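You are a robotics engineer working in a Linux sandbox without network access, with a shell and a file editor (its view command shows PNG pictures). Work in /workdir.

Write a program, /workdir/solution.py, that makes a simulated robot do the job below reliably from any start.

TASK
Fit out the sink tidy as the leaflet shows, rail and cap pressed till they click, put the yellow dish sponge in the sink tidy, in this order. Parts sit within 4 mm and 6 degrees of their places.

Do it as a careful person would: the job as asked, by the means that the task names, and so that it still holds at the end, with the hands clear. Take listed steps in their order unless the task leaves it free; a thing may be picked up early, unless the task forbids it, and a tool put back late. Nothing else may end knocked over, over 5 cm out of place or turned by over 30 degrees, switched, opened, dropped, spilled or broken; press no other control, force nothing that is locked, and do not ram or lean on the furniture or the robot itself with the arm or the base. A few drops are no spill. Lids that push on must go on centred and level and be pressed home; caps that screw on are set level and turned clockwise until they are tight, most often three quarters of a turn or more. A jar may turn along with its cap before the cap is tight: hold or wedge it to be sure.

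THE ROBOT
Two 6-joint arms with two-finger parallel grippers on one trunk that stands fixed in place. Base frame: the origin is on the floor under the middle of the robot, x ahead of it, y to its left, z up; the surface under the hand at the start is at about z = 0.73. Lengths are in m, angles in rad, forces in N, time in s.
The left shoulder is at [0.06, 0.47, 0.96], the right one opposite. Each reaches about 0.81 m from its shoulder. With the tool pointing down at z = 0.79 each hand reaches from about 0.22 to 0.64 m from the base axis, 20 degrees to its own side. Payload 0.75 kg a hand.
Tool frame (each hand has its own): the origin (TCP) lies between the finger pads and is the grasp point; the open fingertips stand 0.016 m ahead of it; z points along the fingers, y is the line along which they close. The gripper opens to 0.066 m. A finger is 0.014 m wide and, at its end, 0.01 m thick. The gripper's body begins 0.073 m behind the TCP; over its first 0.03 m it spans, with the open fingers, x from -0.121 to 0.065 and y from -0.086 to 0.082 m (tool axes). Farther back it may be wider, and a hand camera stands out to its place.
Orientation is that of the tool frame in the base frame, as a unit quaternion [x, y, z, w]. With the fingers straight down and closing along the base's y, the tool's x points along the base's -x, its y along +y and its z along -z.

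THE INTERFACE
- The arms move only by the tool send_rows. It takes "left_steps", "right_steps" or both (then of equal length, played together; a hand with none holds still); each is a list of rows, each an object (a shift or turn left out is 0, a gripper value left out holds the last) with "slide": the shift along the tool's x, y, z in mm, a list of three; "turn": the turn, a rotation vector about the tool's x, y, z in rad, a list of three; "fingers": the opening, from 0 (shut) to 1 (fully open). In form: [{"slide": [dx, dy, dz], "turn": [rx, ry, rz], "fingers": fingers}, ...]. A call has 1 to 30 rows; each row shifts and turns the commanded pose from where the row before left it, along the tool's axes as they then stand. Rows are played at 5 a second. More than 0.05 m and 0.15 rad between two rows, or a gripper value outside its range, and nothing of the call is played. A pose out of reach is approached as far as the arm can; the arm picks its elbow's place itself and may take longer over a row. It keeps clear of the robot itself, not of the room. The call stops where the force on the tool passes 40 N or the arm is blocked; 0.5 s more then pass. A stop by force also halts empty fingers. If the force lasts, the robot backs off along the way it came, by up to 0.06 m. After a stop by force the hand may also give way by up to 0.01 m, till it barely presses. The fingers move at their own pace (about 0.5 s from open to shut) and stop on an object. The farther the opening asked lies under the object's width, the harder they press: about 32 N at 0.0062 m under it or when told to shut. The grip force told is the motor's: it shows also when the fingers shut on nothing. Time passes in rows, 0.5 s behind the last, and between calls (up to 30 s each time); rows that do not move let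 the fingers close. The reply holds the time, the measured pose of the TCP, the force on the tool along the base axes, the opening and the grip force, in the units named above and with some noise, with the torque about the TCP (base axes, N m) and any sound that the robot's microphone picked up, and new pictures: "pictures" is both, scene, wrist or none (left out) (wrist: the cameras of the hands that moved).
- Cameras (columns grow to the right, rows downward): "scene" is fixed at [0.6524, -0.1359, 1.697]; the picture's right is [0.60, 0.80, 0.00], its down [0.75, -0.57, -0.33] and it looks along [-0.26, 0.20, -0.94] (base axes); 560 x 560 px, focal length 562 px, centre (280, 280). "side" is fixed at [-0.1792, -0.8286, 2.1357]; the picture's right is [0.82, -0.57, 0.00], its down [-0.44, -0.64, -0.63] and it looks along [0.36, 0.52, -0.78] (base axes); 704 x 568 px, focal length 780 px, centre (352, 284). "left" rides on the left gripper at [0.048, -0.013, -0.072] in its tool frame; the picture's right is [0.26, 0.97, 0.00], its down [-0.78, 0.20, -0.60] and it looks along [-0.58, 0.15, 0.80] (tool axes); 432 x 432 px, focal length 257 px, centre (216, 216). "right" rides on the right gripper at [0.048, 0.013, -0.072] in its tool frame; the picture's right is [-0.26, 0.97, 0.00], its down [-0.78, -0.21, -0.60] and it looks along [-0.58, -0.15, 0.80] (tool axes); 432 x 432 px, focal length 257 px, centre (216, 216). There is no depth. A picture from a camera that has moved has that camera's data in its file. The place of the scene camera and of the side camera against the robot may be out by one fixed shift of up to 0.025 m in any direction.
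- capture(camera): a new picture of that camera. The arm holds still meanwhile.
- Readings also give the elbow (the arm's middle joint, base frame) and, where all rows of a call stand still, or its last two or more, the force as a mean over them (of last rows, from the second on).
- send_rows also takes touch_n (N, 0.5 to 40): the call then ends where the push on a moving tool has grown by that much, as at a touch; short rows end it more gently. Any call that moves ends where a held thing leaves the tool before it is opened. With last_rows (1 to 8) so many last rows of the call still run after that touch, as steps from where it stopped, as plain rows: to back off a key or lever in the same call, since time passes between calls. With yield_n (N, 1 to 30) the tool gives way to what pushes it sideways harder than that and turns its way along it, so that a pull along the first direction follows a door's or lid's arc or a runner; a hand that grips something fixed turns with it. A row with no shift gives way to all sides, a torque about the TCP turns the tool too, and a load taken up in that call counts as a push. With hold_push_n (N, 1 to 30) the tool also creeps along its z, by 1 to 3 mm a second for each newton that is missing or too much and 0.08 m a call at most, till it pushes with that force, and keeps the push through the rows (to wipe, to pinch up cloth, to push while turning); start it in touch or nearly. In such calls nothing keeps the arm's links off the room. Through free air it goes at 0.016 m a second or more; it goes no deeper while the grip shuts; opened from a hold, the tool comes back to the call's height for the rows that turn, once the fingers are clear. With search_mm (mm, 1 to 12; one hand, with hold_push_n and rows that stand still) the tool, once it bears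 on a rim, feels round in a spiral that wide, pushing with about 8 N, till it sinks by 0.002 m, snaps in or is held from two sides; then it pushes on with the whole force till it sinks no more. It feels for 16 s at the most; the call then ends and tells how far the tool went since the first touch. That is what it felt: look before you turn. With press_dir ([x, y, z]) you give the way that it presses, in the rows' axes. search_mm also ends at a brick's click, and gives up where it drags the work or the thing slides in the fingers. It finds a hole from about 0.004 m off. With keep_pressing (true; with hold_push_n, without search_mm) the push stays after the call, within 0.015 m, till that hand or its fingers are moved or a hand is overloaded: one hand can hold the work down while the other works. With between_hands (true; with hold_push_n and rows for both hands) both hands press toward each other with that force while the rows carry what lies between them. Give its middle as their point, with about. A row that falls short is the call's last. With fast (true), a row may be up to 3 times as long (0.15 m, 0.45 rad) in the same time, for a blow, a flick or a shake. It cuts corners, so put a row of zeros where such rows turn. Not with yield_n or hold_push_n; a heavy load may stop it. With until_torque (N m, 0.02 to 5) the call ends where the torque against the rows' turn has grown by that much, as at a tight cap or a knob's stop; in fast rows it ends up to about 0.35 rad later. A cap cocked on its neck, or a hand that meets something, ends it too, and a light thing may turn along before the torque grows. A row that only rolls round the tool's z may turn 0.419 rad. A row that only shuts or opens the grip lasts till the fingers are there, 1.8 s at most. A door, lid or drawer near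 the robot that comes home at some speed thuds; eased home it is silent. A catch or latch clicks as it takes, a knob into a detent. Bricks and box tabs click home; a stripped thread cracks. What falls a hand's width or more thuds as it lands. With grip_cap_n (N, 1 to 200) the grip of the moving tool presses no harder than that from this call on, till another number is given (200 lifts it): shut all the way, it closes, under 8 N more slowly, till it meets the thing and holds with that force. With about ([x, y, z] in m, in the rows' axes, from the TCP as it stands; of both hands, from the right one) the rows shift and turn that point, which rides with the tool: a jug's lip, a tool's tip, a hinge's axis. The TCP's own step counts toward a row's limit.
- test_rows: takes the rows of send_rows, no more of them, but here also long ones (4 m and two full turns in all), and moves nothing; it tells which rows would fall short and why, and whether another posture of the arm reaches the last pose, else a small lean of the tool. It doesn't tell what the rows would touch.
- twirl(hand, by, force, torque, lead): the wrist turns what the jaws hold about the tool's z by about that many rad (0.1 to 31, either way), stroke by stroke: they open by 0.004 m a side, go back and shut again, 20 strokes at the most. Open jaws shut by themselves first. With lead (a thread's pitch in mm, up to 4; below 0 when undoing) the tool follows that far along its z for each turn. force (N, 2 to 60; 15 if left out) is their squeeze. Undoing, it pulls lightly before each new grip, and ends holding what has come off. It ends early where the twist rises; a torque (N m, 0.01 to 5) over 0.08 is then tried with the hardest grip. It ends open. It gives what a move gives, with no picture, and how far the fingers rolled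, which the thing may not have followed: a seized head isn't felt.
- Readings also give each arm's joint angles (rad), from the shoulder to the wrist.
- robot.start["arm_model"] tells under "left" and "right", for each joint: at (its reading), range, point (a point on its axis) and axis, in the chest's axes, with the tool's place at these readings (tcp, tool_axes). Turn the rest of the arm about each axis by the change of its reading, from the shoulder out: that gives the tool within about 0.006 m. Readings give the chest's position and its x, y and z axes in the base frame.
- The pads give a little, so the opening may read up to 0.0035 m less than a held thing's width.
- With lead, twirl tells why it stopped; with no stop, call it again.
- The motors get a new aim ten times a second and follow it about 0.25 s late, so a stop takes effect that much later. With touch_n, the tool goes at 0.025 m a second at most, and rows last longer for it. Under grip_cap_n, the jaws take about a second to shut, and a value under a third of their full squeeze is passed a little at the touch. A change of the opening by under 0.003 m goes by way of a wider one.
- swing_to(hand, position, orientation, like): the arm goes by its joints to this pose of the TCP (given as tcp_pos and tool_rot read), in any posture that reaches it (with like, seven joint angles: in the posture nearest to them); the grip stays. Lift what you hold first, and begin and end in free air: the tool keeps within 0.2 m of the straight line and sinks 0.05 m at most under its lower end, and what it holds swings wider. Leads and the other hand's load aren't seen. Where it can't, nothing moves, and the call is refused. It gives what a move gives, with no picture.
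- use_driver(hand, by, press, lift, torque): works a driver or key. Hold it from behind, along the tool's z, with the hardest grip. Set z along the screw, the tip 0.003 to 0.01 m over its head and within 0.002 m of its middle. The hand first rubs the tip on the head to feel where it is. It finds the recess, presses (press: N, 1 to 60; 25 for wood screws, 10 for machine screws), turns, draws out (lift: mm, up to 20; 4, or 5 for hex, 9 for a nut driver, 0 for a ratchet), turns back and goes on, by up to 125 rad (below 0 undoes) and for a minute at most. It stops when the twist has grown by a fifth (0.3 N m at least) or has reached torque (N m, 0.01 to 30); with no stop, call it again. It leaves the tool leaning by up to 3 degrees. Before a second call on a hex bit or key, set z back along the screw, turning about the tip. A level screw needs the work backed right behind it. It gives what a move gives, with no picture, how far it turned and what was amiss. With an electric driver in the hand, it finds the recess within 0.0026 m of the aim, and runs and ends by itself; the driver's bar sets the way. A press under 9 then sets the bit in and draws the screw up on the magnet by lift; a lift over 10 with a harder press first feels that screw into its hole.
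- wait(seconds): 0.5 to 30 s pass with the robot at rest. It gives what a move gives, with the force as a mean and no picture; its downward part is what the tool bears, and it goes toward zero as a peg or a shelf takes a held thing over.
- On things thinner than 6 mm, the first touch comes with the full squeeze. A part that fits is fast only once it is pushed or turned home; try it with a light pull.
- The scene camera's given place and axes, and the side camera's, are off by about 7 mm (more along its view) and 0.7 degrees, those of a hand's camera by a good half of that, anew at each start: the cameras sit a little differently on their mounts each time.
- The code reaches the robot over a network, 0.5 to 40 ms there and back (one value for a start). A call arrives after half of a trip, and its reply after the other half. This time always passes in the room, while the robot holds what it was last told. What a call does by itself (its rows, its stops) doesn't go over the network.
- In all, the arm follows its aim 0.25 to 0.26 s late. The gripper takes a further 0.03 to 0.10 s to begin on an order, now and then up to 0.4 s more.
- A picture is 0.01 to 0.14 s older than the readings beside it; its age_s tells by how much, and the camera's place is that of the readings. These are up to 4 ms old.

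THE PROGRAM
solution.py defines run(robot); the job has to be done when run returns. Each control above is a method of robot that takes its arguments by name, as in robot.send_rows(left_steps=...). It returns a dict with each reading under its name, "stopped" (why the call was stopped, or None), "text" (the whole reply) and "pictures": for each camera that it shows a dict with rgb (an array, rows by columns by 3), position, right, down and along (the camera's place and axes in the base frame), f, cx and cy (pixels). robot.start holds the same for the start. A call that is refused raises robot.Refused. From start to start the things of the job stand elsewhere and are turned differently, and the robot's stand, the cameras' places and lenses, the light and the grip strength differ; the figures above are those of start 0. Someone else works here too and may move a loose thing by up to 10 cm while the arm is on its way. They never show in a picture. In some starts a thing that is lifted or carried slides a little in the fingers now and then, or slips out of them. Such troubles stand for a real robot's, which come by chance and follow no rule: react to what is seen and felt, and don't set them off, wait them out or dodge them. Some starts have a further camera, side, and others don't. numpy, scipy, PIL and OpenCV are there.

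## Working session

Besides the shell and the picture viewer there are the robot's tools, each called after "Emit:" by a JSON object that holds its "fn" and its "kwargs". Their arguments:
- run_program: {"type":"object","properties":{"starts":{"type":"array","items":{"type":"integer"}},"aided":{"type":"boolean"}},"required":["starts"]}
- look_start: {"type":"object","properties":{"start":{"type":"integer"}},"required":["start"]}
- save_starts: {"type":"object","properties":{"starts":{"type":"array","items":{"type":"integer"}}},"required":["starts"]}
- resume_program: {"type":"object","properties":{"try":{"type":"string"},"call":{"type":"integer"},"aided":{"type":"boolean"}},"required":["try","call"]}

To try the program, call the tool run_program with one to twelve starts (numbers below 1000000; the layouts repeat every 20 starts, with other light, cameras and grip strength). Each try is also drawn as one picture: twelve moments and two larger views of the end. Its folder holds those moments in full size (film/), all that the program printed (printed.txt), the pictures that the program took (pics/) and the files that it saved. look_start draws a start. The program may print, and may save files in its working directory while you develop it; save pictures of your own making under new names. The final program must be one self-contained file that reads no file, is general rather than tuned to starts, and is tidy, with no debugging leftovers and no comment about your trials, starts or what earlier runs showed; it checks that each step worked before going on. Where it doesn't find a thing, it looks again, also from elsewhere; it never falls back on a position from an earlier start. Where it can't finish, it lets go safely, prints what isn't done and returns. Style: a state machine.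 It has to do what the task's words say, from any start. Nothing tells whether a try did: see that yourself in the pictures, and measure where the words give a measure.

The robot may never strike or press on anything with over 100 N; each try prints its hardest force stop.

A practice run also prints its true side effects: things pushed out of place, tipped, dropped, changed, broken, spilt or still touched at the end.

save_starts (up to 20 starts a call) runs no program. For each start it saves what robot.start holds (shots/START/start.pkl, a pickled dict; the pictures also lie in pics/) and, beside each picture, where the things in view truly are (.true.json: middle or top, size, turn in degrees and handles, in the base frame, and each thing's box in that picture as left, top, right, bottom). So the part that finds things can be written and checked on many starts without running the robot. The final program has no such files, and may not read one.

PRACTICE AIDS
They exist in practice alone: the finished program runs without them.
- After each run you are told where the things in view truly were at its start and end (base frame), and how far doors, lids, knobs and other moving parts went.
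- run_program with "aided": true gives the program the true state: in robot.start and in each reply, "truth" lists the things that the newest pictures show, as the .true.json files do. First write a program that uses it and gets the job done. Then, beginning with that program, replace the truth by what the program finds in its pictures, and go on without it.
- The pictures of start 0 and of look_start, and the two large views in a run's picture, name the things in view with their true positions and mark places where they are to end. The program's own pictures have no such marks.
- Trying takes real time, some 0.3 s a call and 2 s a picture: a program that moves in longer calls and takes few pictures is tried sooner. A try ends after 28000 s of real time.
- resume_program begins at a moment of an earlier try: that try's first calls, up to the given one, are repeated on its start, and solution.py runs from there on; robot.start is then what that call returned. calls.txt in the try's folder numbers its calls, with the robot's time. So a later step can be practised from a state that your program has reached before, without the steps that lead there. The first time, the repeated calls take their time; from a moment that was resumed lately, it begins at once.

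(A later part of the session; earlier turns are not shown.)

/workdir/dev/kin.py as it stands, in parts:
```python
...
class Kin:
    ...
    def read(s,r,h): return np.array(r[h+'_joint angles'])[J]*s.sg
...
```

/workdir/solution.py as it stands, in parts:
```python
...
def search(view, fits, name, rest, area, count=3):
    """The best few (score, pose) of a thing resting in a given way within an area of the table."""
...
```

```bash
cd /workdir && sed -n 1500,1980p solution.py
```

```text
THINGS = LARGE_THINGS + ("cap",)
LOOKOUTS = [("right", PARK["right"])] + [(hand, backward(hand, tool_pose((0.36, side * y, 1.0), 0, -15 * DEG)))
                                         for y in (0.08, 0.3) for hand, side in zip(HANDS[::-1], (-1, 1))]
MOST_VISITS = 16


def squared(grasp, local):
    """A thing's pose in the hand once the fingers have drawn it to their middle and turned it square."""
    for axis in grasp.square:
        way = local[:3, axis]
        local = pose(rot(np.cross(way, way * [1, 0, 1]))) @ local
    return shift(0, -(local @ grasp.T)[1, 3], 0) @ local


class Job:
    """The state machine: each state does its part, checks it and returns the next state."""

    def __init__(self, robot):
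        self.robot, self.belief = robot, Belief(robot.start)
        self.arms = {hand: Arm(robot, self.belief, hand) for hand in HANDS}
        self.step, self.hand, self.eyes = STEPS[0], "left", ()
        self.grasps, self.seat, self.origin, self.ground = {}, None, None, None
        self.done, self.clicked, self.strays = set(), set(), set()
        self.exercises = list(product(HANDS, ("grid", "tidy")))
        self.attempts, self.setbacks, self.sides = Counter(), Counter(), {}
        self.visit, self.misses, self.stopping = 0, 0, False

    def run(self):
        state, visits = self.survey, Counter()
        while state:
            key = (self.step.name, self.step.base, self.stopping, state)
            self.visit = visits[key] = visits[key] + 1
            try:
                state = state() if self.visit <= MOST_VISITS else self.give_up
            except Exception as error:
                print(f"{state.__name__} broke off: {error!r}")
                state = None if state == self.let_go else self.give_up if self.stopping else self.seek
        left = [step.name for step in self.review()]
        print("Not done: " + ", ".join(left) if left else "The tidy is fitted out and the sponge is in it.")

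    # ---- what the states share

    @property
    def arm(self):
        return self.arms[self.hand]

    @property
    def grasp(self):
        return self.grasps[self.hand]

    @property
    def in_hand(self):
        return self.belief.local[self.step.name]

    def holding(self):
        return (0.3 if self.step.soft else 0.55) * self.grasp.width < self.arm.width < self.grasp.width + 0.004

    def load(self, hand):
        """The shape of what a hand holds and its pose in the hand, if there is any."""
        belief = self.belief
        return next(((SHAPES[name], belief.local[name]) for name in belief.things if belief.parent[name] == hand), None)

    def turn_to_holder(self):
        """Turns to the hand that holds something; tells whether there is one."""
        self.hand = next((hand for hand in HANDS if self.load(hand)), self.hand)
        return bool(self.load(self.hand))

    def planner(self, step):
        return Planner(self.belief, step, self.ground, self.setbacks[step.name])

    def review(self):
        """The steps still to do; a part is judged most strictly after its first attempt."""
        def lenience(name):
            return 1 if name in self.done else min(0.6 + 0.1 * self.attempts[name], 1)
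        self.done = {step.name for step in STEPS
                     if step.is_home(self.belief, lenience(step.name)) and (step.name in self.clicked or not step.clicks)}
        return [step for step in STEPS if step.name not in self.done]

    def capture(self, *cameras):
        belief = self.belief
        belief.take(self.robot.wait(seconds=0.5))
        return [belief.view(name, belief.listen(self.robot.capture(camera=name))["pictures"][name]) for name in cameras]

    def look(self, *cameras):
        """Brings the belief up to date; tells for each thing in sight whether it was found."""
        for name in self.belief.trackable():
            held = self.belief.parent[name] in HANDS
            self.belief.loosen(name, spread((0.5, 0.2, 0.5), (0.25, 0.6, 0.3)) if held else spread((0.15, 0.15, 0), (0, 0, 0.1)))
        views = self.capture(*cameras)
        found = track(self.belief, views)
        holder = self.belief.parent["rail"] if "rail" in self.belief.things else None
        if holder in HANDS and (OTHER[holder] in cameras or found.get("rail") is False):
            unroll(self.belief, views)
        return found

    def find(self, views, name, area=WORK_AREA):
        """Searches for a thing; one that was lost may lie in any way, or have dropped into its holder."""
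        holders = [IN_BLOCK] * (name == "rail")
        if name == "bowl":
            area = around(self.belief.pose("sponge"), 0.1) if "sponge" in self.belief.things else area
        if name not in self.strays:
            return discover(self.belief, views, name, area, rests_of(name)[:name != "rail"], holders)
        holders += [(step.base, step.seats[0][1]) for step in STEPS if step.name == name]
        return discover(self.belief, views, name, area, rests_of(name), holders)

    def lose(self, name):
        self.belief.forget(name)
        self.strays.add(name)

    def travel(self, hand, q):
        """Takes a hand, with what it holds, through free air to these joint angles."""
        if abs(q - self.arms[hand].q).max() < 0.05:
            return True
        load = self.load(hand)
        path = Room(self.belief, hand).route(q, load)
        return path is not None and self.arms[hand].follow(path, step=0.025 if load else 0.04, rest=2)

    def park(self):
        return all([self.travel(hand, PARK[hand]) for hand in (OTHER[self.hand], self.hand)])

    def watch(self, hands, targets, shunned=np.zeros(3)):
        """Takes the best placed of these hands to where its camera sees the target points; gives the camera."""
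        cost, q, hand = min((best_viewpoint(self.belief, hand, targets, shunned) + (hand,) for hand in hands), key=lambda v: v[0])
        if q is None or not self.arms[hand].grip(FULL_WIDTH) or not self.travel(hand, q):
            return ()
        return (hand,)

    def study(self, hands, name):
        """Takes pictures of where a thing is, from close by and from the scene camera."""
        self.park()
        T = raised(self.belief.pose(name), 0.02)
        shunned = self.sides.pop(name, np.zeros(3))
        views = self.capture("scene", *self.watch(hands, apply(T, SHAPES[name].dots[::20]), shunned))
        self.sides[name] = views[-1].T[:3, 2] * (name in self.strays)
        return views

    def opening(self, T):
        """The opening that leaves most room on both sides of the fingers at this tool pose; None if there is none."""
        room, q = Room(self.belief, self.hand, without=[self.step.name]), self.belief.joints_for(self.hand, T)
        widths = np.linspace(self.grasp.wide, self.grasp.loose, 4)
        free = [min(room.clearance(q, width), (width - self.grasp.width) / 2) + 0.05 * width for width in widths]
        return widths[np.argmax(free)] if room.clearance(q, widths[-1]) > -BRUSH_BY - 0.002 else None

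    def grasp_pose(self):
        return self.belief.pose(self.step.name) @ self.grasp.T

    def home_pose(self, height):
        """The tool pose that has the held thing so far above its seat."""
        return raised(self.belief.pose(self.step.base) @ self.seat @ inv(self.in_hand), height)

    def misfit(self):
        """How the held thing stands off its seat."""
        return gap(self.belief.pose(self.step.base) @ self.seat, self.belief.pose(self.step.name))

    def sink(self, height):
        """Lowers the held thing to a height over its seat; tells how far short it stays."""
        self.arm.glide(self.arm.pose, raised(self.arm.pose, height - self.misfit()[2]))
        return self.misfit()[2] - height

    # ---- states: finding the things

    def survey(self):
        """Clears the view, and finds out how the hand cameras sit from where they see the fingers."""
        for hand, arm in self.arms.items():
            arm.swing(PARK[hand])
        for view in self.capture(*HANDS):
            self.belief.fit([view], [(view.name, "finger+"), (view.name, "finger-")])
        return self.seek

    def seek(self):
        """Searches for the things whose place is not known, from one viewpoint after another."""
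        belief, first = self.belief, self.misses // 2 % len(LOOKOUTS)
        for hand, q in LOOKOUTS[first:] + LOOKOUTS[:first]:
            if not (self.park() and self.travel(hand, q)):
                continue
            scene, *close = self.capture("scene", *HANDS)
            for views, names in (([scene], LARGE_THINGS), ([scene] + close, THINGS)):
                track(belief, views)
                for name in names:
                    if name not in belief.things:
                        self.find(views, name)
            if all(name in belief.things for name in ["tidy"] + [step.name for step in STEPS]):
                return self.calibrate
        return self.give_up

    def calibrate(self):
        """Lets each hand's camera see the larger parts from close by, which shows how its arm is out."""
        while self.exercises:
            hand, name = self.exercises.pop()
            views = self.study([hand], name)
            track(self.belief, views)
        return self.choose

    def inspect(self):
        """Sees from close by how a thing lies that was lost and found again; two misses in a row start a new search."""
        belief = self.belief
        name = min(self.strays.intersection(belief.things))
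        T, views = belief.pose(name), self.study(HANDS, name)
        belief.forget(name)
        track(belief, views)
        found = self.find(views, name, around(T @ shift(SHAPES[name].middle), 0.12))
        if found and name == "rail" and belief.parent[name] is None:
            unroll(belief, views)
        self.misses = 0 if found else self.misses + 1
        if not found and self.misses % 2 == 0:
            return self.seek
        if not found:
            belief.things.append(name)
        self.strays.remove(name)
        return self.choose

    def choose(self):
        """Checks all things with the hands out of the way, and plans the next move."""
        belief = self.belief
        if self.turn_to_holder():
            return self.carry
        if self.stopping or not self.park():
            return self.give_up
        missing = [name for name, found in self.look("scene").items() if not found and name not in self.done]
        for name in missing:
            self.lose(name)
        if missing:
            return self.seek
        if self.strays.intersection(belief.things):
            return self.inspect
        if not self.review():
            return None
        if "sponge" not in self.done and "bowl" in belief.things:
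            discover(belief, self.capture("scene"), "bowl", around(belief.pose("bowl"), 0.12))
        if self.ground is None:
            self.ground = known_ground(belief)
        step, hand, grasp = self.planner(self.review()[0]).plan()
        self.attempts[step.name] += 1
        if hand is None:
            return self.choose if self.attempts[step.name] < 6 else self.give_up
        self.step, self.hand, self.grasps[hand] = step, hand, grasp
        return self.approach

    # ---- states: taking a thing

    def approach(self):
        """Goes to a hand's width from the thing and sees whether all is still as planned."""
        goal = self.grasp_pose()
        if not (self.arm.grip(self.grasp.wide) and self.travel(self.hand, self.belief.joints_for(self.hand, backed(goal)))):
            self.setbacks[self.step.name] += 1
            return self.choose
        found = self.look(self.hand, "scene")
        if not found.get(self.step.name):
            self.strays.add(self.step.name)
            self.setbacks[self.step.name] += 1
        moved = norm(gap(goal, self.grasp_pose()) * [1, 1, 1, 0.1, 0.1, 0.1])
        wanted = self.step.name in [step.name for step in self.review()[:1]]
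        return self.line_up if wanted and found.get(self.step.name) and moved < 0.015 else self.choose

    def line_up(self):
        """Brings the open fingers in line with the thing."""
        goal = backed(self.grasp_pose(), NEAR)
        if not (self.opening(self.grasp_pose()) and self.arm.arrive(goal, goal[:3, 2], tolerance=1.5 * MM, tries=3)):
            return self.retreat
        found = self.look(self.hand, "scene")
        off = norm((inv(self.arm.pose) @ self.grasp_pose())[:2, 3])
        if not found.get(self.step.name):
            self.strays.add(self.step.name)
        if not found.get(self.step.name) or off > 0.015 or self.visit % 5 == 0:
            return self.retreat
        return self.take if off < 2.5 * MM else self.line_up

    def take(self):
        """Goes around the thing and shuts the fingers on it."""
        belief, step, arm = self.belief, self.step, self.arm
        width = self.opening(self.grasp_pose())
        if width is None or not (width == self.grasp.wide or arm.grip(width)):
            return self.retreat
        arm.glide(arm.pose, backed(arm.pose, -(inv(arm.pose) @ self.grasp_pose())[2, 3]), 0.004, touch_n=18)
        self.look(self.hand)
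        local = inv(arm.pose) @ belief.pose(step.name)
        if norm((local @ self.grasp.T)[:3, 3]) > (10 if step.soft else 5) * MM:
            return self.retreat
        arm.grip(0, grip_cap_n=8 if step.soft else 200)
        if not self.holding():
            arm.grip(width, grip_cap_n=200)
            return self.retreat
        handed, self.eyes = belief.parent[step.name] in HANDS, (self.hand,)
        if not handed:
            self.origin = belief.parent[step.name], belief.local[step.name]
        nearly_home = step.base and step.is_home(belief, 2.5) and not step.clicks and step.name != "sponge"
        if nearly_home:
            there = inv(belief.pose(step.base)) @ belief.pose(step.name)
            self.seat = min((seat for _, seat in step.seats), key=lambda seat: norm(gap(seat, there)))
        self.clicked.discard(step.name)
        belief.hang(step.name, self.hand, squared(self.grasp, local), spread((1, 0.4, 1), (0.6, 1.2, 0.7)))
        return self.hand_off if handed else self.judge if nearly_home else self.lift

    def retreat(self):
        self.setbacks[self.step.name] += 1
        self.arm.line(backed(self.arm.pose), step=0.01, learn=False)
        return self.choose

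    def lift(self):
        self.arm.line(raised(self.arm.pose, LIFT), step=0.008, rest=2)
        if self.origin[0]:
            self.belief.loosen(self.origin[0], spread((2, 2, 0), (0, 0, 1)))
        if not self.holding():
            return self.recover
        self.look(self.hand, "scene")
        return self.carry

    def offer(self):
        """Holds out a thing that this hand cannot seat, for the other hand to take."""
        _, q, grasp = self.planner(self.step).handover(self.hand, replace(self.grasp, T=inv(self.in_hand)))
        if q is None:
            return self.give_up
        self.travel(self.hand, q)
        if not self.holding():
            return self.recover
        self.belief.loosen(self.step.name, spread(1, 3))
        self.look(self.hand, "scene")
        self.hand = OTHER[self.hand]
        self.grasps[self.hand] = grasp
        return self.approach

    def hand_off(self):
        """Takes the first hand away from a thing that the second now holds."""
        giver = self.arms[OTHER[self.hand]]
        giver.grip(self.grasps[giver.hand].wide, grip_cap_n=200)
        giver.line(backed(giver.pose), step=0.01, learn=False)
        if not self.holding():
            return self.recover
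        self.belief.loosen(self.step.name, spread((1, 0, 1), 2))
        self.look(*HANDS, "scene")
        return self.carry

    # ---- states: seating it

    def carry(self):
        """Takes the thing to just above its seat."""
        belief, step = self.belief, self.step
        self.eyes = (self.hand,)
        self.travel(OTHER[self.hand], PARK[OTHER[self.hand]])
        _, self.seat = plan_place(Room(belief, self.hand), step, replace(self.grasp, T=inv(self.in_hand)))
        if self.seat is None:
            return self.give_up if self.stopping else self.offer
        arrived = self.travel(self.hand, belief.joints_for(self.hand, self.home_pose(step.depth + HOVER)))
        if not self.holding():
            return self.recover
        self.look(self.hand, "scene")
        if not arrived or norm(self.misfit()[:2]) > 0.02:
            return self.carry
        return self.call_helper if step.watched and step.base else self.aim

    def call_helper(self):
        """Has the other hand's camera watch where the thing meets its seat."""
        T = self.belief.pose(self.step.name)
        points = apply(T, MM * np.array(self.step.watched or [(0, 0, 0)]))
        self.eyes = (self.hand,) + self.watch([OTHER[self.hand]], np.vstack([points, points - HOVER * UP]), T[:3, 1])
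        if not self.holding():
            return self.recover
        self.look(*self.eyes, "scene")
        return self.aim

    def aim(self):
        """Lines the thing up with its seat until the pictures agree."""
        step = self.step
        self.arm.arrive(self.home_pose(step.depth + 0.004), -UP, self.in_hand[:3, 3], step.play)
        if not self.holding():
            return self.recover
        found = self.look(*self.eyes)
        if found.get(step.base) is False or norm(self.misfit()[:2]) > 0.02:
            self.look(self.hand, "scene")
            return self.carry
        return self.insert if norm(self.misfit() * [1, 1, 0, 0.05, 0.05, 0.05]) < 1.6 * step.play else self.aim

    def insert(self):
        """Lowers the thing, first just far enough to feel whether it catches on a rim."""
        step, self.belief.heard = self.step, ""
        if self.sink(step.depth - 0.009) > 0.0065:
            return self.withdraw
        self.sink(-0.001 if step.clicks else SKIM)
        return self.press if step.clicks else self.judge

    def judge(self):
        """Sees whether the thing is down and in the middle of its place."""
        if not self.holding():
            return self.recover
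        self.look(*self.eyes)
        off = self.misfit()
        if off[2] > SKIM + 2 * self.step.play + 0.002:
            return self.withdraw
        return self.release if norm(off[:2]) < self.step.play * (0.8 + 0.15 * self.visit) else self.centre

    def centre(self):
        """Shifts the thing, just clear of the floor, to the middle of its place."""
        for _ in range(4):
            self.arm.line(self.home_pose(SKIM), step=0.002)
            if norm(self.misfit()[:2]) < 0.7 * self.step.play:
                break
        return self.judge

    def press(self):
        """Presses harder and harder until the part clicks."""
        step, arm, belief = self.step, self.arm, self.belief
        rest = arm.command
        if not self.holding():
            return self.recover
        for force in (4, 8, 12, 16, 20):
            pressed = arm.push(rest, force, self.in_hand[:3, 3])
            if "snap" in belief.heard or not pressed or norm(self.misfit()[:2]) > 0.006:
                break
        if pressed:
            arm.push(rest, 0, self.in_hand[:3, 3])
        self.look(*self.eyes)
        if "snap" in belief.heard:
            self.clicked.add(step.name)
            return self.release
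        return self.withdraw

    def withdraw(self):
        """Lifts a thing that caught, for another try."""
        self.arm.line(raised(self.arm.pose, self.step.depth + HOVER - self.misfit()[2]), step=0.004, learn=False)
        if not self.holding():
            return self.recover
        self.belief.loosen(self.step.name, spread((1, 0, 1), 1.5))
        return self.call_helper

    def release(self):
        belief, step, arm = self.belief, self.step, self.arm
        local, seat = inv(belief.pose(step.base)) @ belief.pose(step.name), step.seats[0][1]
        arm.grip(self.opening(arm.pose) or self.grasp.loose, grip_cap_n=200)
        settled = pose(rz(yaw_of(local @ inv(seat))) @ seat[:3, :3], [*local[:2, 3], seat[2, 3]])
        stands = step.name in ROUND and tilt_of(seat) < 1 and not step.clicks
        sigma = spread((2.5, 2.5, 0.5), (0.25, 0.25, 2)) if stands else spread((1.5, 1.5, 1), 1.5) * step.play / MM
        belief.hang(step.name, step.base, local if tilt_of(seat) > 1 else settled, sigma)
        self.travel(OTHER[self.hand], PARK[OTHER[self.hand]])
        arm.line(backed(arm.pose), step=0.01, rest=2)
        return self.check

    def check(self):
        """Sees where the thing has come to stand."""
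        step = self.step
        for name in self.belief.trackable():
            self.belief.loosen(name, spread((1, 1, 0), (0, 0, 0.5)))
        found = self.look(self.hand, "scene")
        if not found.get(step.name):
            self.lose(step.name)
            return self.seek
        self.review()
        return self.choose

    # ---- states: when things go wrong

    def recover(self):
        """Clears the hand that a thing has slipped out of."""
        self.lose(self.step.name)
        self.arm.line(raised(self.arm.pose, 0.05), step=0.01, learn=False)
        self.arm.grip(FULL_WIDTH, grip_cap_n=200)
        return self.seek

    def give_up(self):
        """Takes a held thing back to where it came from."""
        first, self.stopping = not self.stopping, True
        if self.turn_to_holder() and first:
            self.step = self.step.towards(*self.origin)
            return self.carry
        return self.let_go

    def let_go(self):
        """Lowers what is still held until it touches, opens the fingers and clears the hands."""
        arm, load = self.arm, self.load(self.hand)
        if load:
            arm.line(raised(arm.pose, TABLE_Z - lowest(load[0], arm.pose @ load[1])), step=0.004, learn=False, touch_n=10)
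            arm.grip(self.grasp.wide, grip_cap_n=200)
            self.belief.hang(self.step.name, None, self.belief.pose(self.step.name), spread(10, 10))
            arm.line(backed(arm.pose), step=0.01)
        self.park()


def run(robot):
    Job(robot).run()
```

```bash
cd /workdir && python3 - <<'E'
import ast,re,collections
s=open('solution.py').read()
t=ast.parse(s)
names=collections.Counter()
for n in ast.walk(t):
    if isinstance(n,ast.Name) and isinstance(n.ctx,ast.Load): names[n.id]+=1
    if isinstance(n,ast.Attribute) and isinstance(n.ctx,ast.Load): names[n.attr]+=1
for n in ast.walk(t):
    if isinstance(n,(ast.FunctionDef,ast.ClassDef)) and names[n.name]==0: print('unused def',n.name,n.lineno)
    if isinstance(n,(ast.Import,ast.ImportFrom)):
        for a in n.names:
            if names[(a.asname or a.name)]==0: print('unused import',a.name)
    if isinstance(n,ast.Attribute) and isinstance(n.ctx,ast.Store) and names[n.attr]==0: print('unused attr',n.attr,n.lineno)
for n in t.body:
    if isinstance(n,ast.Assign):
        for x in ast.walk(n):
            if isinstance(x,ast.Name) and isinstance(x.ctx,ast.Store) and names[x.id]==0: print('unused global',x.id,x.lineno)
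for f in ast.walk(t):
    if isinstance(f,ast.FunctionDef):
        st={x.id:x.lineno for x in ast.walk(f) if isinstance(x,ast.Name) and isinstance(x.ctx,ast.Store)}
        st.update({a.arg:a.lineno for a in f.args.args})
        ld={x.id for x in ast.walk(f) if isinstance(x,ast.Name) and isinstance(x.ctx,ast.Load)}
        for k,l in st.items():
            if k not in ld and k not in('_','self'): print('unused local',f.name,k,l)
print(max(map(len,s.splitlines())), sum(len(l)>125 for l in s.splitlines()), sum(len(l)>120 for l in s.splitlines()))
print([ (i+1,l) for i,l in enumerate(s.splitlines()) if re.search(r'open\(|pickle|note\(|truth|dev',l)])
E
grep -n "# dev" src/*.py; cat dev/off.py; ls shots | head -50
```

```text
unused def __init__ 107
unused def __init__ 296
unused def __init__ 353
unused def __init__ 505
unused def doubt 611
unused def __init__ 742
unused def __init__ 1003
unused def __init__ 1158
unused def __init__ 1415
unused def __init__ 1517
unused local watch cost 1622
133 19 36
[(612, '        """The largest standard deviation of a point of one frame against another frame."""')]
src/g_find.py:188:        note("  guess", name, base, view and view.name, score, apply(belief.pose(name), SHAPES[name].middle), tilt_of(belief.pose(name)) / DEG, count, share) if fallen and share > 0.5 else 0  # dev
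src/g_find.py:208:        note("  refind", name, margin, count, share)  # dev
src/g_find.py:214:            note("  moved", name, gap(T, belief.pose(name)) / spread(1, 1))  # dev
src/g_find.py:236:    note("  support", *["%s %d/%d" % (n, c, 100 * s) for n, (c, s) in support.items()])  # dev
src/g_find.py:242:        note("  loose hands", overall(support), overall(looser[1]))  # dev
src/g_find.py:274:    note("  unroll", merit, rotvec(inv(local) @ belief.local["rail"]) / DEG)  # dev
src/h_arm.py:106:            note("  arrive", error / MM, gap(goal, self.pose)[3:] / DEG)  # dev
src/i_plan.py:109:        if path and tightness(path) > 1.5: note("tight route", tightness(path) * 2)  # dev
src/j_steps.py:224:        note("direct", name, least, hand)  # dev
src/j_steps.py:233:                    note("detour", spot.seats[0][1][:2, 3], first[0], cost)  # dev
src/j_steps.py:239:                note("pass", hand, cost)  # dev
src/k_job.py:36:            note("STATE", state.__name__, self.step.name, self.hand)  # dev
src/k_job.py:40:                note_error()  # dev
src/k_job.py:95:        note_before(self, views)  # dev
src/k_job.py:100:        note_after(self, views)  # dev
src/k_job.py:131:        note("watch", hand, cost)  # dev
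src/k_job.py:166:        note("sink", height / MM, self.misfit() / spread(1, 1))  # dev
src/k_job.py:186:            note_before(self, [scene] + close)  # dev
src/k_job.py:192:            note_after(self, [scene] + close)  # dev
src/k_job.py:202:            note_before(self, views)  # dev
src/k_job.py:204:            note_after(self, views)  # dev
src/k_job.py:212:        note_before(self, views)  # dev
src/k_job.py:218:        note_after(self, views)  # dev
src/k_job.py:292:        note("before shut", gap(np.eye(4), local @ self.grasp.T) / spread(1, 1), "open", width / MM)  # dev
src/k_job.py:296:        note("width", arm.width / MM)  # dev
src/k_job.py:385:        note("aimed", self.misfit() / spread(1, 1), "doubt", self.belief.doubt(step.name, step.base) / MM)  # dev
src/k_job.py:405:        note("   seen", off / spread(1, 1))  # dev
src/k_job.py:414:            note("centre", self.misfit() / spread(1, 1))  # dev
src/k_job.py:427:            note("press", force, self.misfit() / spread(1, 1), arm.reply[self.hand + "_mean force"], belief.heard)  # dev
src/k_job.py:433:        note("   seen", self.misfit() / spread(1, 1))  # dev
src/k_job.py:465:        note("RESULT", step.name, found.get(step.name), self.misfit() / spread(1, 1))  # dev
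src/k_job.py:476:        note("SLIP", self.step.name, self.belief.pose(self.step.name)[:3, 3])  # dev
# off.py < lines "start tx ty yaw gx gy bx by brx bry rx ry" in mm
import sys,numpy as np
S=[(-31.1,0),(94.5,31.2),(94.5,-31.2),(-31.1,73.6)];A=[]
for l in sys.stdin:
    v=list(map(float,l.split()))
    if not v: continue
    a=np.radians(v[3]);R=np.array([[np.cos(a),-np.sin(a)],[np.sin(a),np.cos(a)]]);o=np.array(v[1:3])-R@[0,8]
    e=[R.T@(np.array(v[4+2*k:6+2*k])-o)-s for k,s in enumerate(S)];A.append(e)
    print(int(v[0]),*['%s %.1f'%(n,np.linalg.norm(x)) for n,x in zip(('grid','bottle','brush','rail'),e)])
print('mean',np.mean(A,0).round(1).tolist(),'max',np.linalg.norm(A,axis=2).max(0).round(1))
0
1
10
11
12
13
14
15
16
17
18
19
2
3
4
5
6
7
8
9
```

```bash
cd /workdir && awk 'length>120 && $0 !~ /# dev$/ {print FILENAME":"FNR": "$0}' src/*.py; cat dev/ed.py; cat dev/tail.py
```

```text
src/c_models.py:13:         solids += [(BLUE, turned([(9, 0), (9, 34.3)], x, 73.6, 16)), (HOLE, turned([(4.2, 34.3), (4.2, 34.35)], x, 73.6, 16))]
src/c_models.py:31:         (CHROME, rod((s * a[0], 0, a[1]), (s * b[0], 0, b[1]), 3.7, 12)) for s in (1, -1) for a, b in zip(wire, wire[1:])]
src/c_models.py:45:     return [(PALE, box(0, 306, -210, 210, -3, 0) @ lean)] + [(INK, MM * (drawing + (h, y, 0)) @ lean) for h, y in centres]
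src/c_models.py:66:     "cap": [(BLACK, turned([(13.6, 0), (13.6, 16.6), (12.6, 17.6)])), (BLACK, turned([(4.5, 17.6), (3.8, 26.4)], n=12))],
src/d_view.py:41:         pale = (np.ptp(colours, axis=1) < 0.26 * colours.max(1)) & (colours[:, 1] > 0.6 * np.percentile(colours[:, 1], 93))
src/d_view.py:66:         return np.stack([map_coordinates(self.rgb[..., c], [pixels[..., 1], pixels[..., 0]], "f4", order=1, mode="nearest")
src/d_view.py:147:         """For each plainly visible point, whether the picture has its edge there; of the slots, all alike, few count."""
src/f_belief.py:77:         A = lever(self.local[name][:3, 3] * (name in SHAPES and self.parent[name] in HANDS)) if name in self.local else np.eye(6)
src/f_belief.py:153:         """An iterated update; measure() lists (Jacobian, residual, weight) at the present estimate, or nothing when done."""
src/f_belief.py:178:         local = np.repeat(shape.middle + 0.5 * shape.radius * np.array([[1, 0, 0], [-1, 0, 0], [0, 1, 0], [0, -1, 0]]), 2, 0)
src/f_belief.py:190:         """Fits the named things' outlines; tells for each the points in sight and, by the closest views, the share that match."""
src/f_belief.py:206:                     J = self.pixel_jacobian(view, key if key in SHAPES else key[0], apply(T, outline.local), outline.normal)
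src/g_find.py:9: TOPPLED = {"grid": [rx(17 * DEG), rx(-17 * DEG), ry(11 * DEG), ry(-11 * DEG)], "rail": [rx(88 * DEG), rx(107 * DEG), rx(70 * DEG)],
src/g_find.py:80:                         cv2.polylines(fits, [hull], True, 0.3, int(2 * ARM_BORDER * view.f / view.depth(points).max()) + 1)
src/g_find.py:167:     guesses = [(0.9, base, local, None, spread((1, 1, 0.5), (1.5, 0.5, 0.5))) for base, local in holders if base in belief.things]
src/g_find.py:178:                 guesses += [(score - 0.06, None, shift(ray * height / ray[2]) @ T, view, spread((60, 60, 8), (10, 10, 15)))
src/g_find.py:266:                  (outline.quality * np.exp(-outline.offset ** 2))[norm(apply(inv(pivot), outline.local)[:, 1:], axis=1) > 0.02]]
src/i_plan.py:3: PARK = {hand: backward(hand, tool_pose((0.28, side * 0.45, 1.05), -side * 70 * DEG)) for hand, side in zip(HANDS, (1, -1))}
src/i_plan.py:73:         return min(min(self.distance(PADDED.get(part, shape), T), 3 * (lowest(shape, T) - TABLE_Z + 0.001 * (part in PADDED)))
src/i_plan.py:132:     hiding = [(SHAPES[name], belief.pose(name)) for name in belief.things] + list(belief.robot_parts(OTHER[hand]).values())
src/j_steps.py:40:                   tool_pose(T[:3, 3], yaw * DEG, pitch * DEG, roll * DEG) @ shift(0, 0, depth * MM), width * MM, square, firm)
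src/j_steps.py:75:          grasps(11.6, [(87, 0, 53), (87, 12, 53), (87, -12, 53)], yaws=(90, -90), pitches=LEANING + (-55, 70), square=(1, 2)),
src/j_steps.py:79:          + grasps(14.4, ON_BAR, (-4, -9, -12.5), pitches=both_ways(0, 20, 40), rolls=both_ways(55, 68, 78, 88, 100, 115),
src/j_steps.py:81:          + grasps(7.4, [(75, 0, 70), (75, 0, 40)], (0, -9, -12), (90, -90), both_ways(50, 70, 90, 110, 130), both_ways(0, 25),
src/j_steps.py:86:          grasps(51.4, [(0, 0, 68)], (0, -10), pitches=STEEP) + grasps(51.4, [(0, 0, 40), (0, 0, 15)], (-5,), pitches=STEEP, cost=3),
src/j_steps.py:91:          grasps(37.4, [(0, 0, 64)], (-6, -11), pitches=STEEP) + grasps(46, [(0, 0, 30), (0, 0, 14)], (-6,), pitches=STEEP, cost=3),
src/j_steps.py:93:     Step("sponge", "tidy", seats([(-31, 0, 12), (-45, 0, 12), (-15, 0, 12), (-45, 0, 22), (-15, 0, 22)], 24, (0, -25, 25), 43,
src/j_steps.py:96:          + grasps(54, [(0, 0, 29), (-20, 0, 29), (20, 0, 29)], (0, -5), (0,), LEANING, both_ways(15, 28), cost=3, square=(0, 2))
src/j_steps.py:97:          + grasps(32, [(0, 0, 16), (-20, 0, 16), (20, 0, 16)], (-20,), (0, 180), LEANING, both_ways(65, 90, 115), square=(0, 1)),
src/j_steps.py:167:         self.grasps = by_cost((grasp.cost + whim, grasp, hand) for whim, (grasp, hand) in zip(whims, product(step.grasps, HANDS)))
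src/j_steps.py:235:             picks = by_cost((cost + EASY + self.ease(hand, self.here, grasp)[0], (hand, grasp)) for cost, grasp, hand in self.grasps)
src/k_job.py:81:                      if step.is_home(self.belief, lenience(step.name)) and (step.name in self.clicked or not step.clicks)}
src/k_job.py:93:             self.belief.loosen(name, spread((0.5, 0.2, 0.5), (0.25, 0.6, 0.3)) if held else spread((0.15, 0.15, 0), (0, 0, 0.1)))
src/k_job.py:130:         cost, q, hand = min((best_viewpoint(self.belief, hand, targets, shunned) + (hand,) for hand in hands), key=lambda v: v[0])
src/k_job.py:259:         if not (self.arm.grip(self.grasp.wide) and self.travel(self.hand, self.belief.joints_for(self.hand, backed(goal)))):
src/k_job.py:494:             arm.line(raised(arm.pose, TABLE_Z - lowest(load[0], arm.pose @ load[1])), step=0.004, learn=False, touch_n=10)
def sub(p,*pairs):
    s=open(p).read()
    for a,b in pairs:
        assert a in s,(p,a)
        s=s.replace(a,b)
    open(p,'w').write(s)
def cut(p,a,b,new):
    s=open(p).read();i=s.index(a);j=s.index(b,i) if b else len(s);open(p,'w').write(s[:i]+new+s[j:])


import pickle, time
np.set_printoptions(precision=1, suppress=True, linewidth=200)
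DEV = dict(t=0.0, n=0, look=0, truth={}, log=None, t0=time.time())
def fmt(a):
    if isinstance(a, (float, np.floating)): return '%.2f' % a
    if isinstance(a, np.ndarray): return '[' + ' '.join(('%.3f' if abs(a).max() < .9 and a.size < 6 else '%.1f') % x for x in a.ravel()) + ']'
    return str(a)
def note(*a):
    if DEV['log'] is None: DEV['log'] = open('log.txt', 'w')
    print('%d %.0fs' % (DEV['n'], DEV['t']), *map(fmt, a), file=DEV['log'], flush=True)
def note_error():
    import traceback; note(traceback.format_exc())
def note_before(job, views):
    DEV['before'] = job.belief.save()
TRUE = {'sink tidy': ('tidy', (0, 8, 18)), 'drain grid': ('grid', (0, 0, 30)), 'cloth rail': ('rail', (0, 0, 61)), 'soap bottle': ('bottle', (0, 0, 53.5)),
        'soap cap': ('cap', (0, 0, 13.3)), 'pot brush': ('brush', (0, 0, 39)), 'rail block': ('block', (0, 0, 20))}
def note_after(job, views):
    B = job.belief; out = []
    for name, t in DEV['truth'].items():
        if name in TRUE and TRUE[name][0] in B.things and 'centre' in t:
            n, c = TRUE[name]
            if job.step is None or n in (job.step.name, job.step.base):
                out += [n, (apply(B.pose(n), MM * np.array(c)) - t['centre']) / MM, '%.0f' % (0 if n in ROUND else wrap(yaw_of(B.pose(n)) - t['yaw'] * DEG, np.pi) / DEG)]
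    DEV['truth'] = {}
    note('  look#%d' % DEV['look'], *[v.name for v in views], *out)
    pickle.dump(dict(before=DEV.pop('before', None), after=B.save(), step=job.step and job.step.name, hand=job.hand, seat=job.seat,
                     views=[{k: x for k, x in vars(v).items() if k != 'outlines'} for v in views]), open('look%03d.pkl' % DEV['look'], 'wb'))
    DEV['look'] += 1
robot_keys = {'stopped', 'text', 'time_s', 'chest position', 'chest axes', 'pictures', 'truth', 'stops so far', 'taken'}
class Spy:
    def __init__(s, robot): s.r = robot; s.start = robot.start; s.Refused = robot.Refused; s.calls = []
    def __getattr__(s, k):
        def call(**kw):
            r = getattr(s.r, k)(**kw); DEV['n'] += 1; DEV['t'] = r.get('time_s', DEV['t'])
            tr = r.get('truth')
            if tr:
                for t in (tr['things'] if isinstance(tr, dict) and 'things' in tr else tr): DEV['truth'][t['name']] = t
            if r.get('stopped'): note('STOPPED', r['stopped'])
            for key in r:
                if key not in robot_keys and not key.startswith(('left', 'right')): note('TEXT', key, str(r[key])[:200])
            s.calls.append((k, kw, {a: b for a, b in r.items() if a != 'pictures'}))
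            return r
        return call
plain_run = run
def run(robot):
    spy = Spy(robot)
    try: plain_run(spy)
    except Exception:
        import traceback; note(traceback.format_exc()); raise
    finally:
        pickle.dump(spy.calls, open('calls.pkl', 'wb')); note('END real %.0fs' % (time.time() - DEV['t0']))
```

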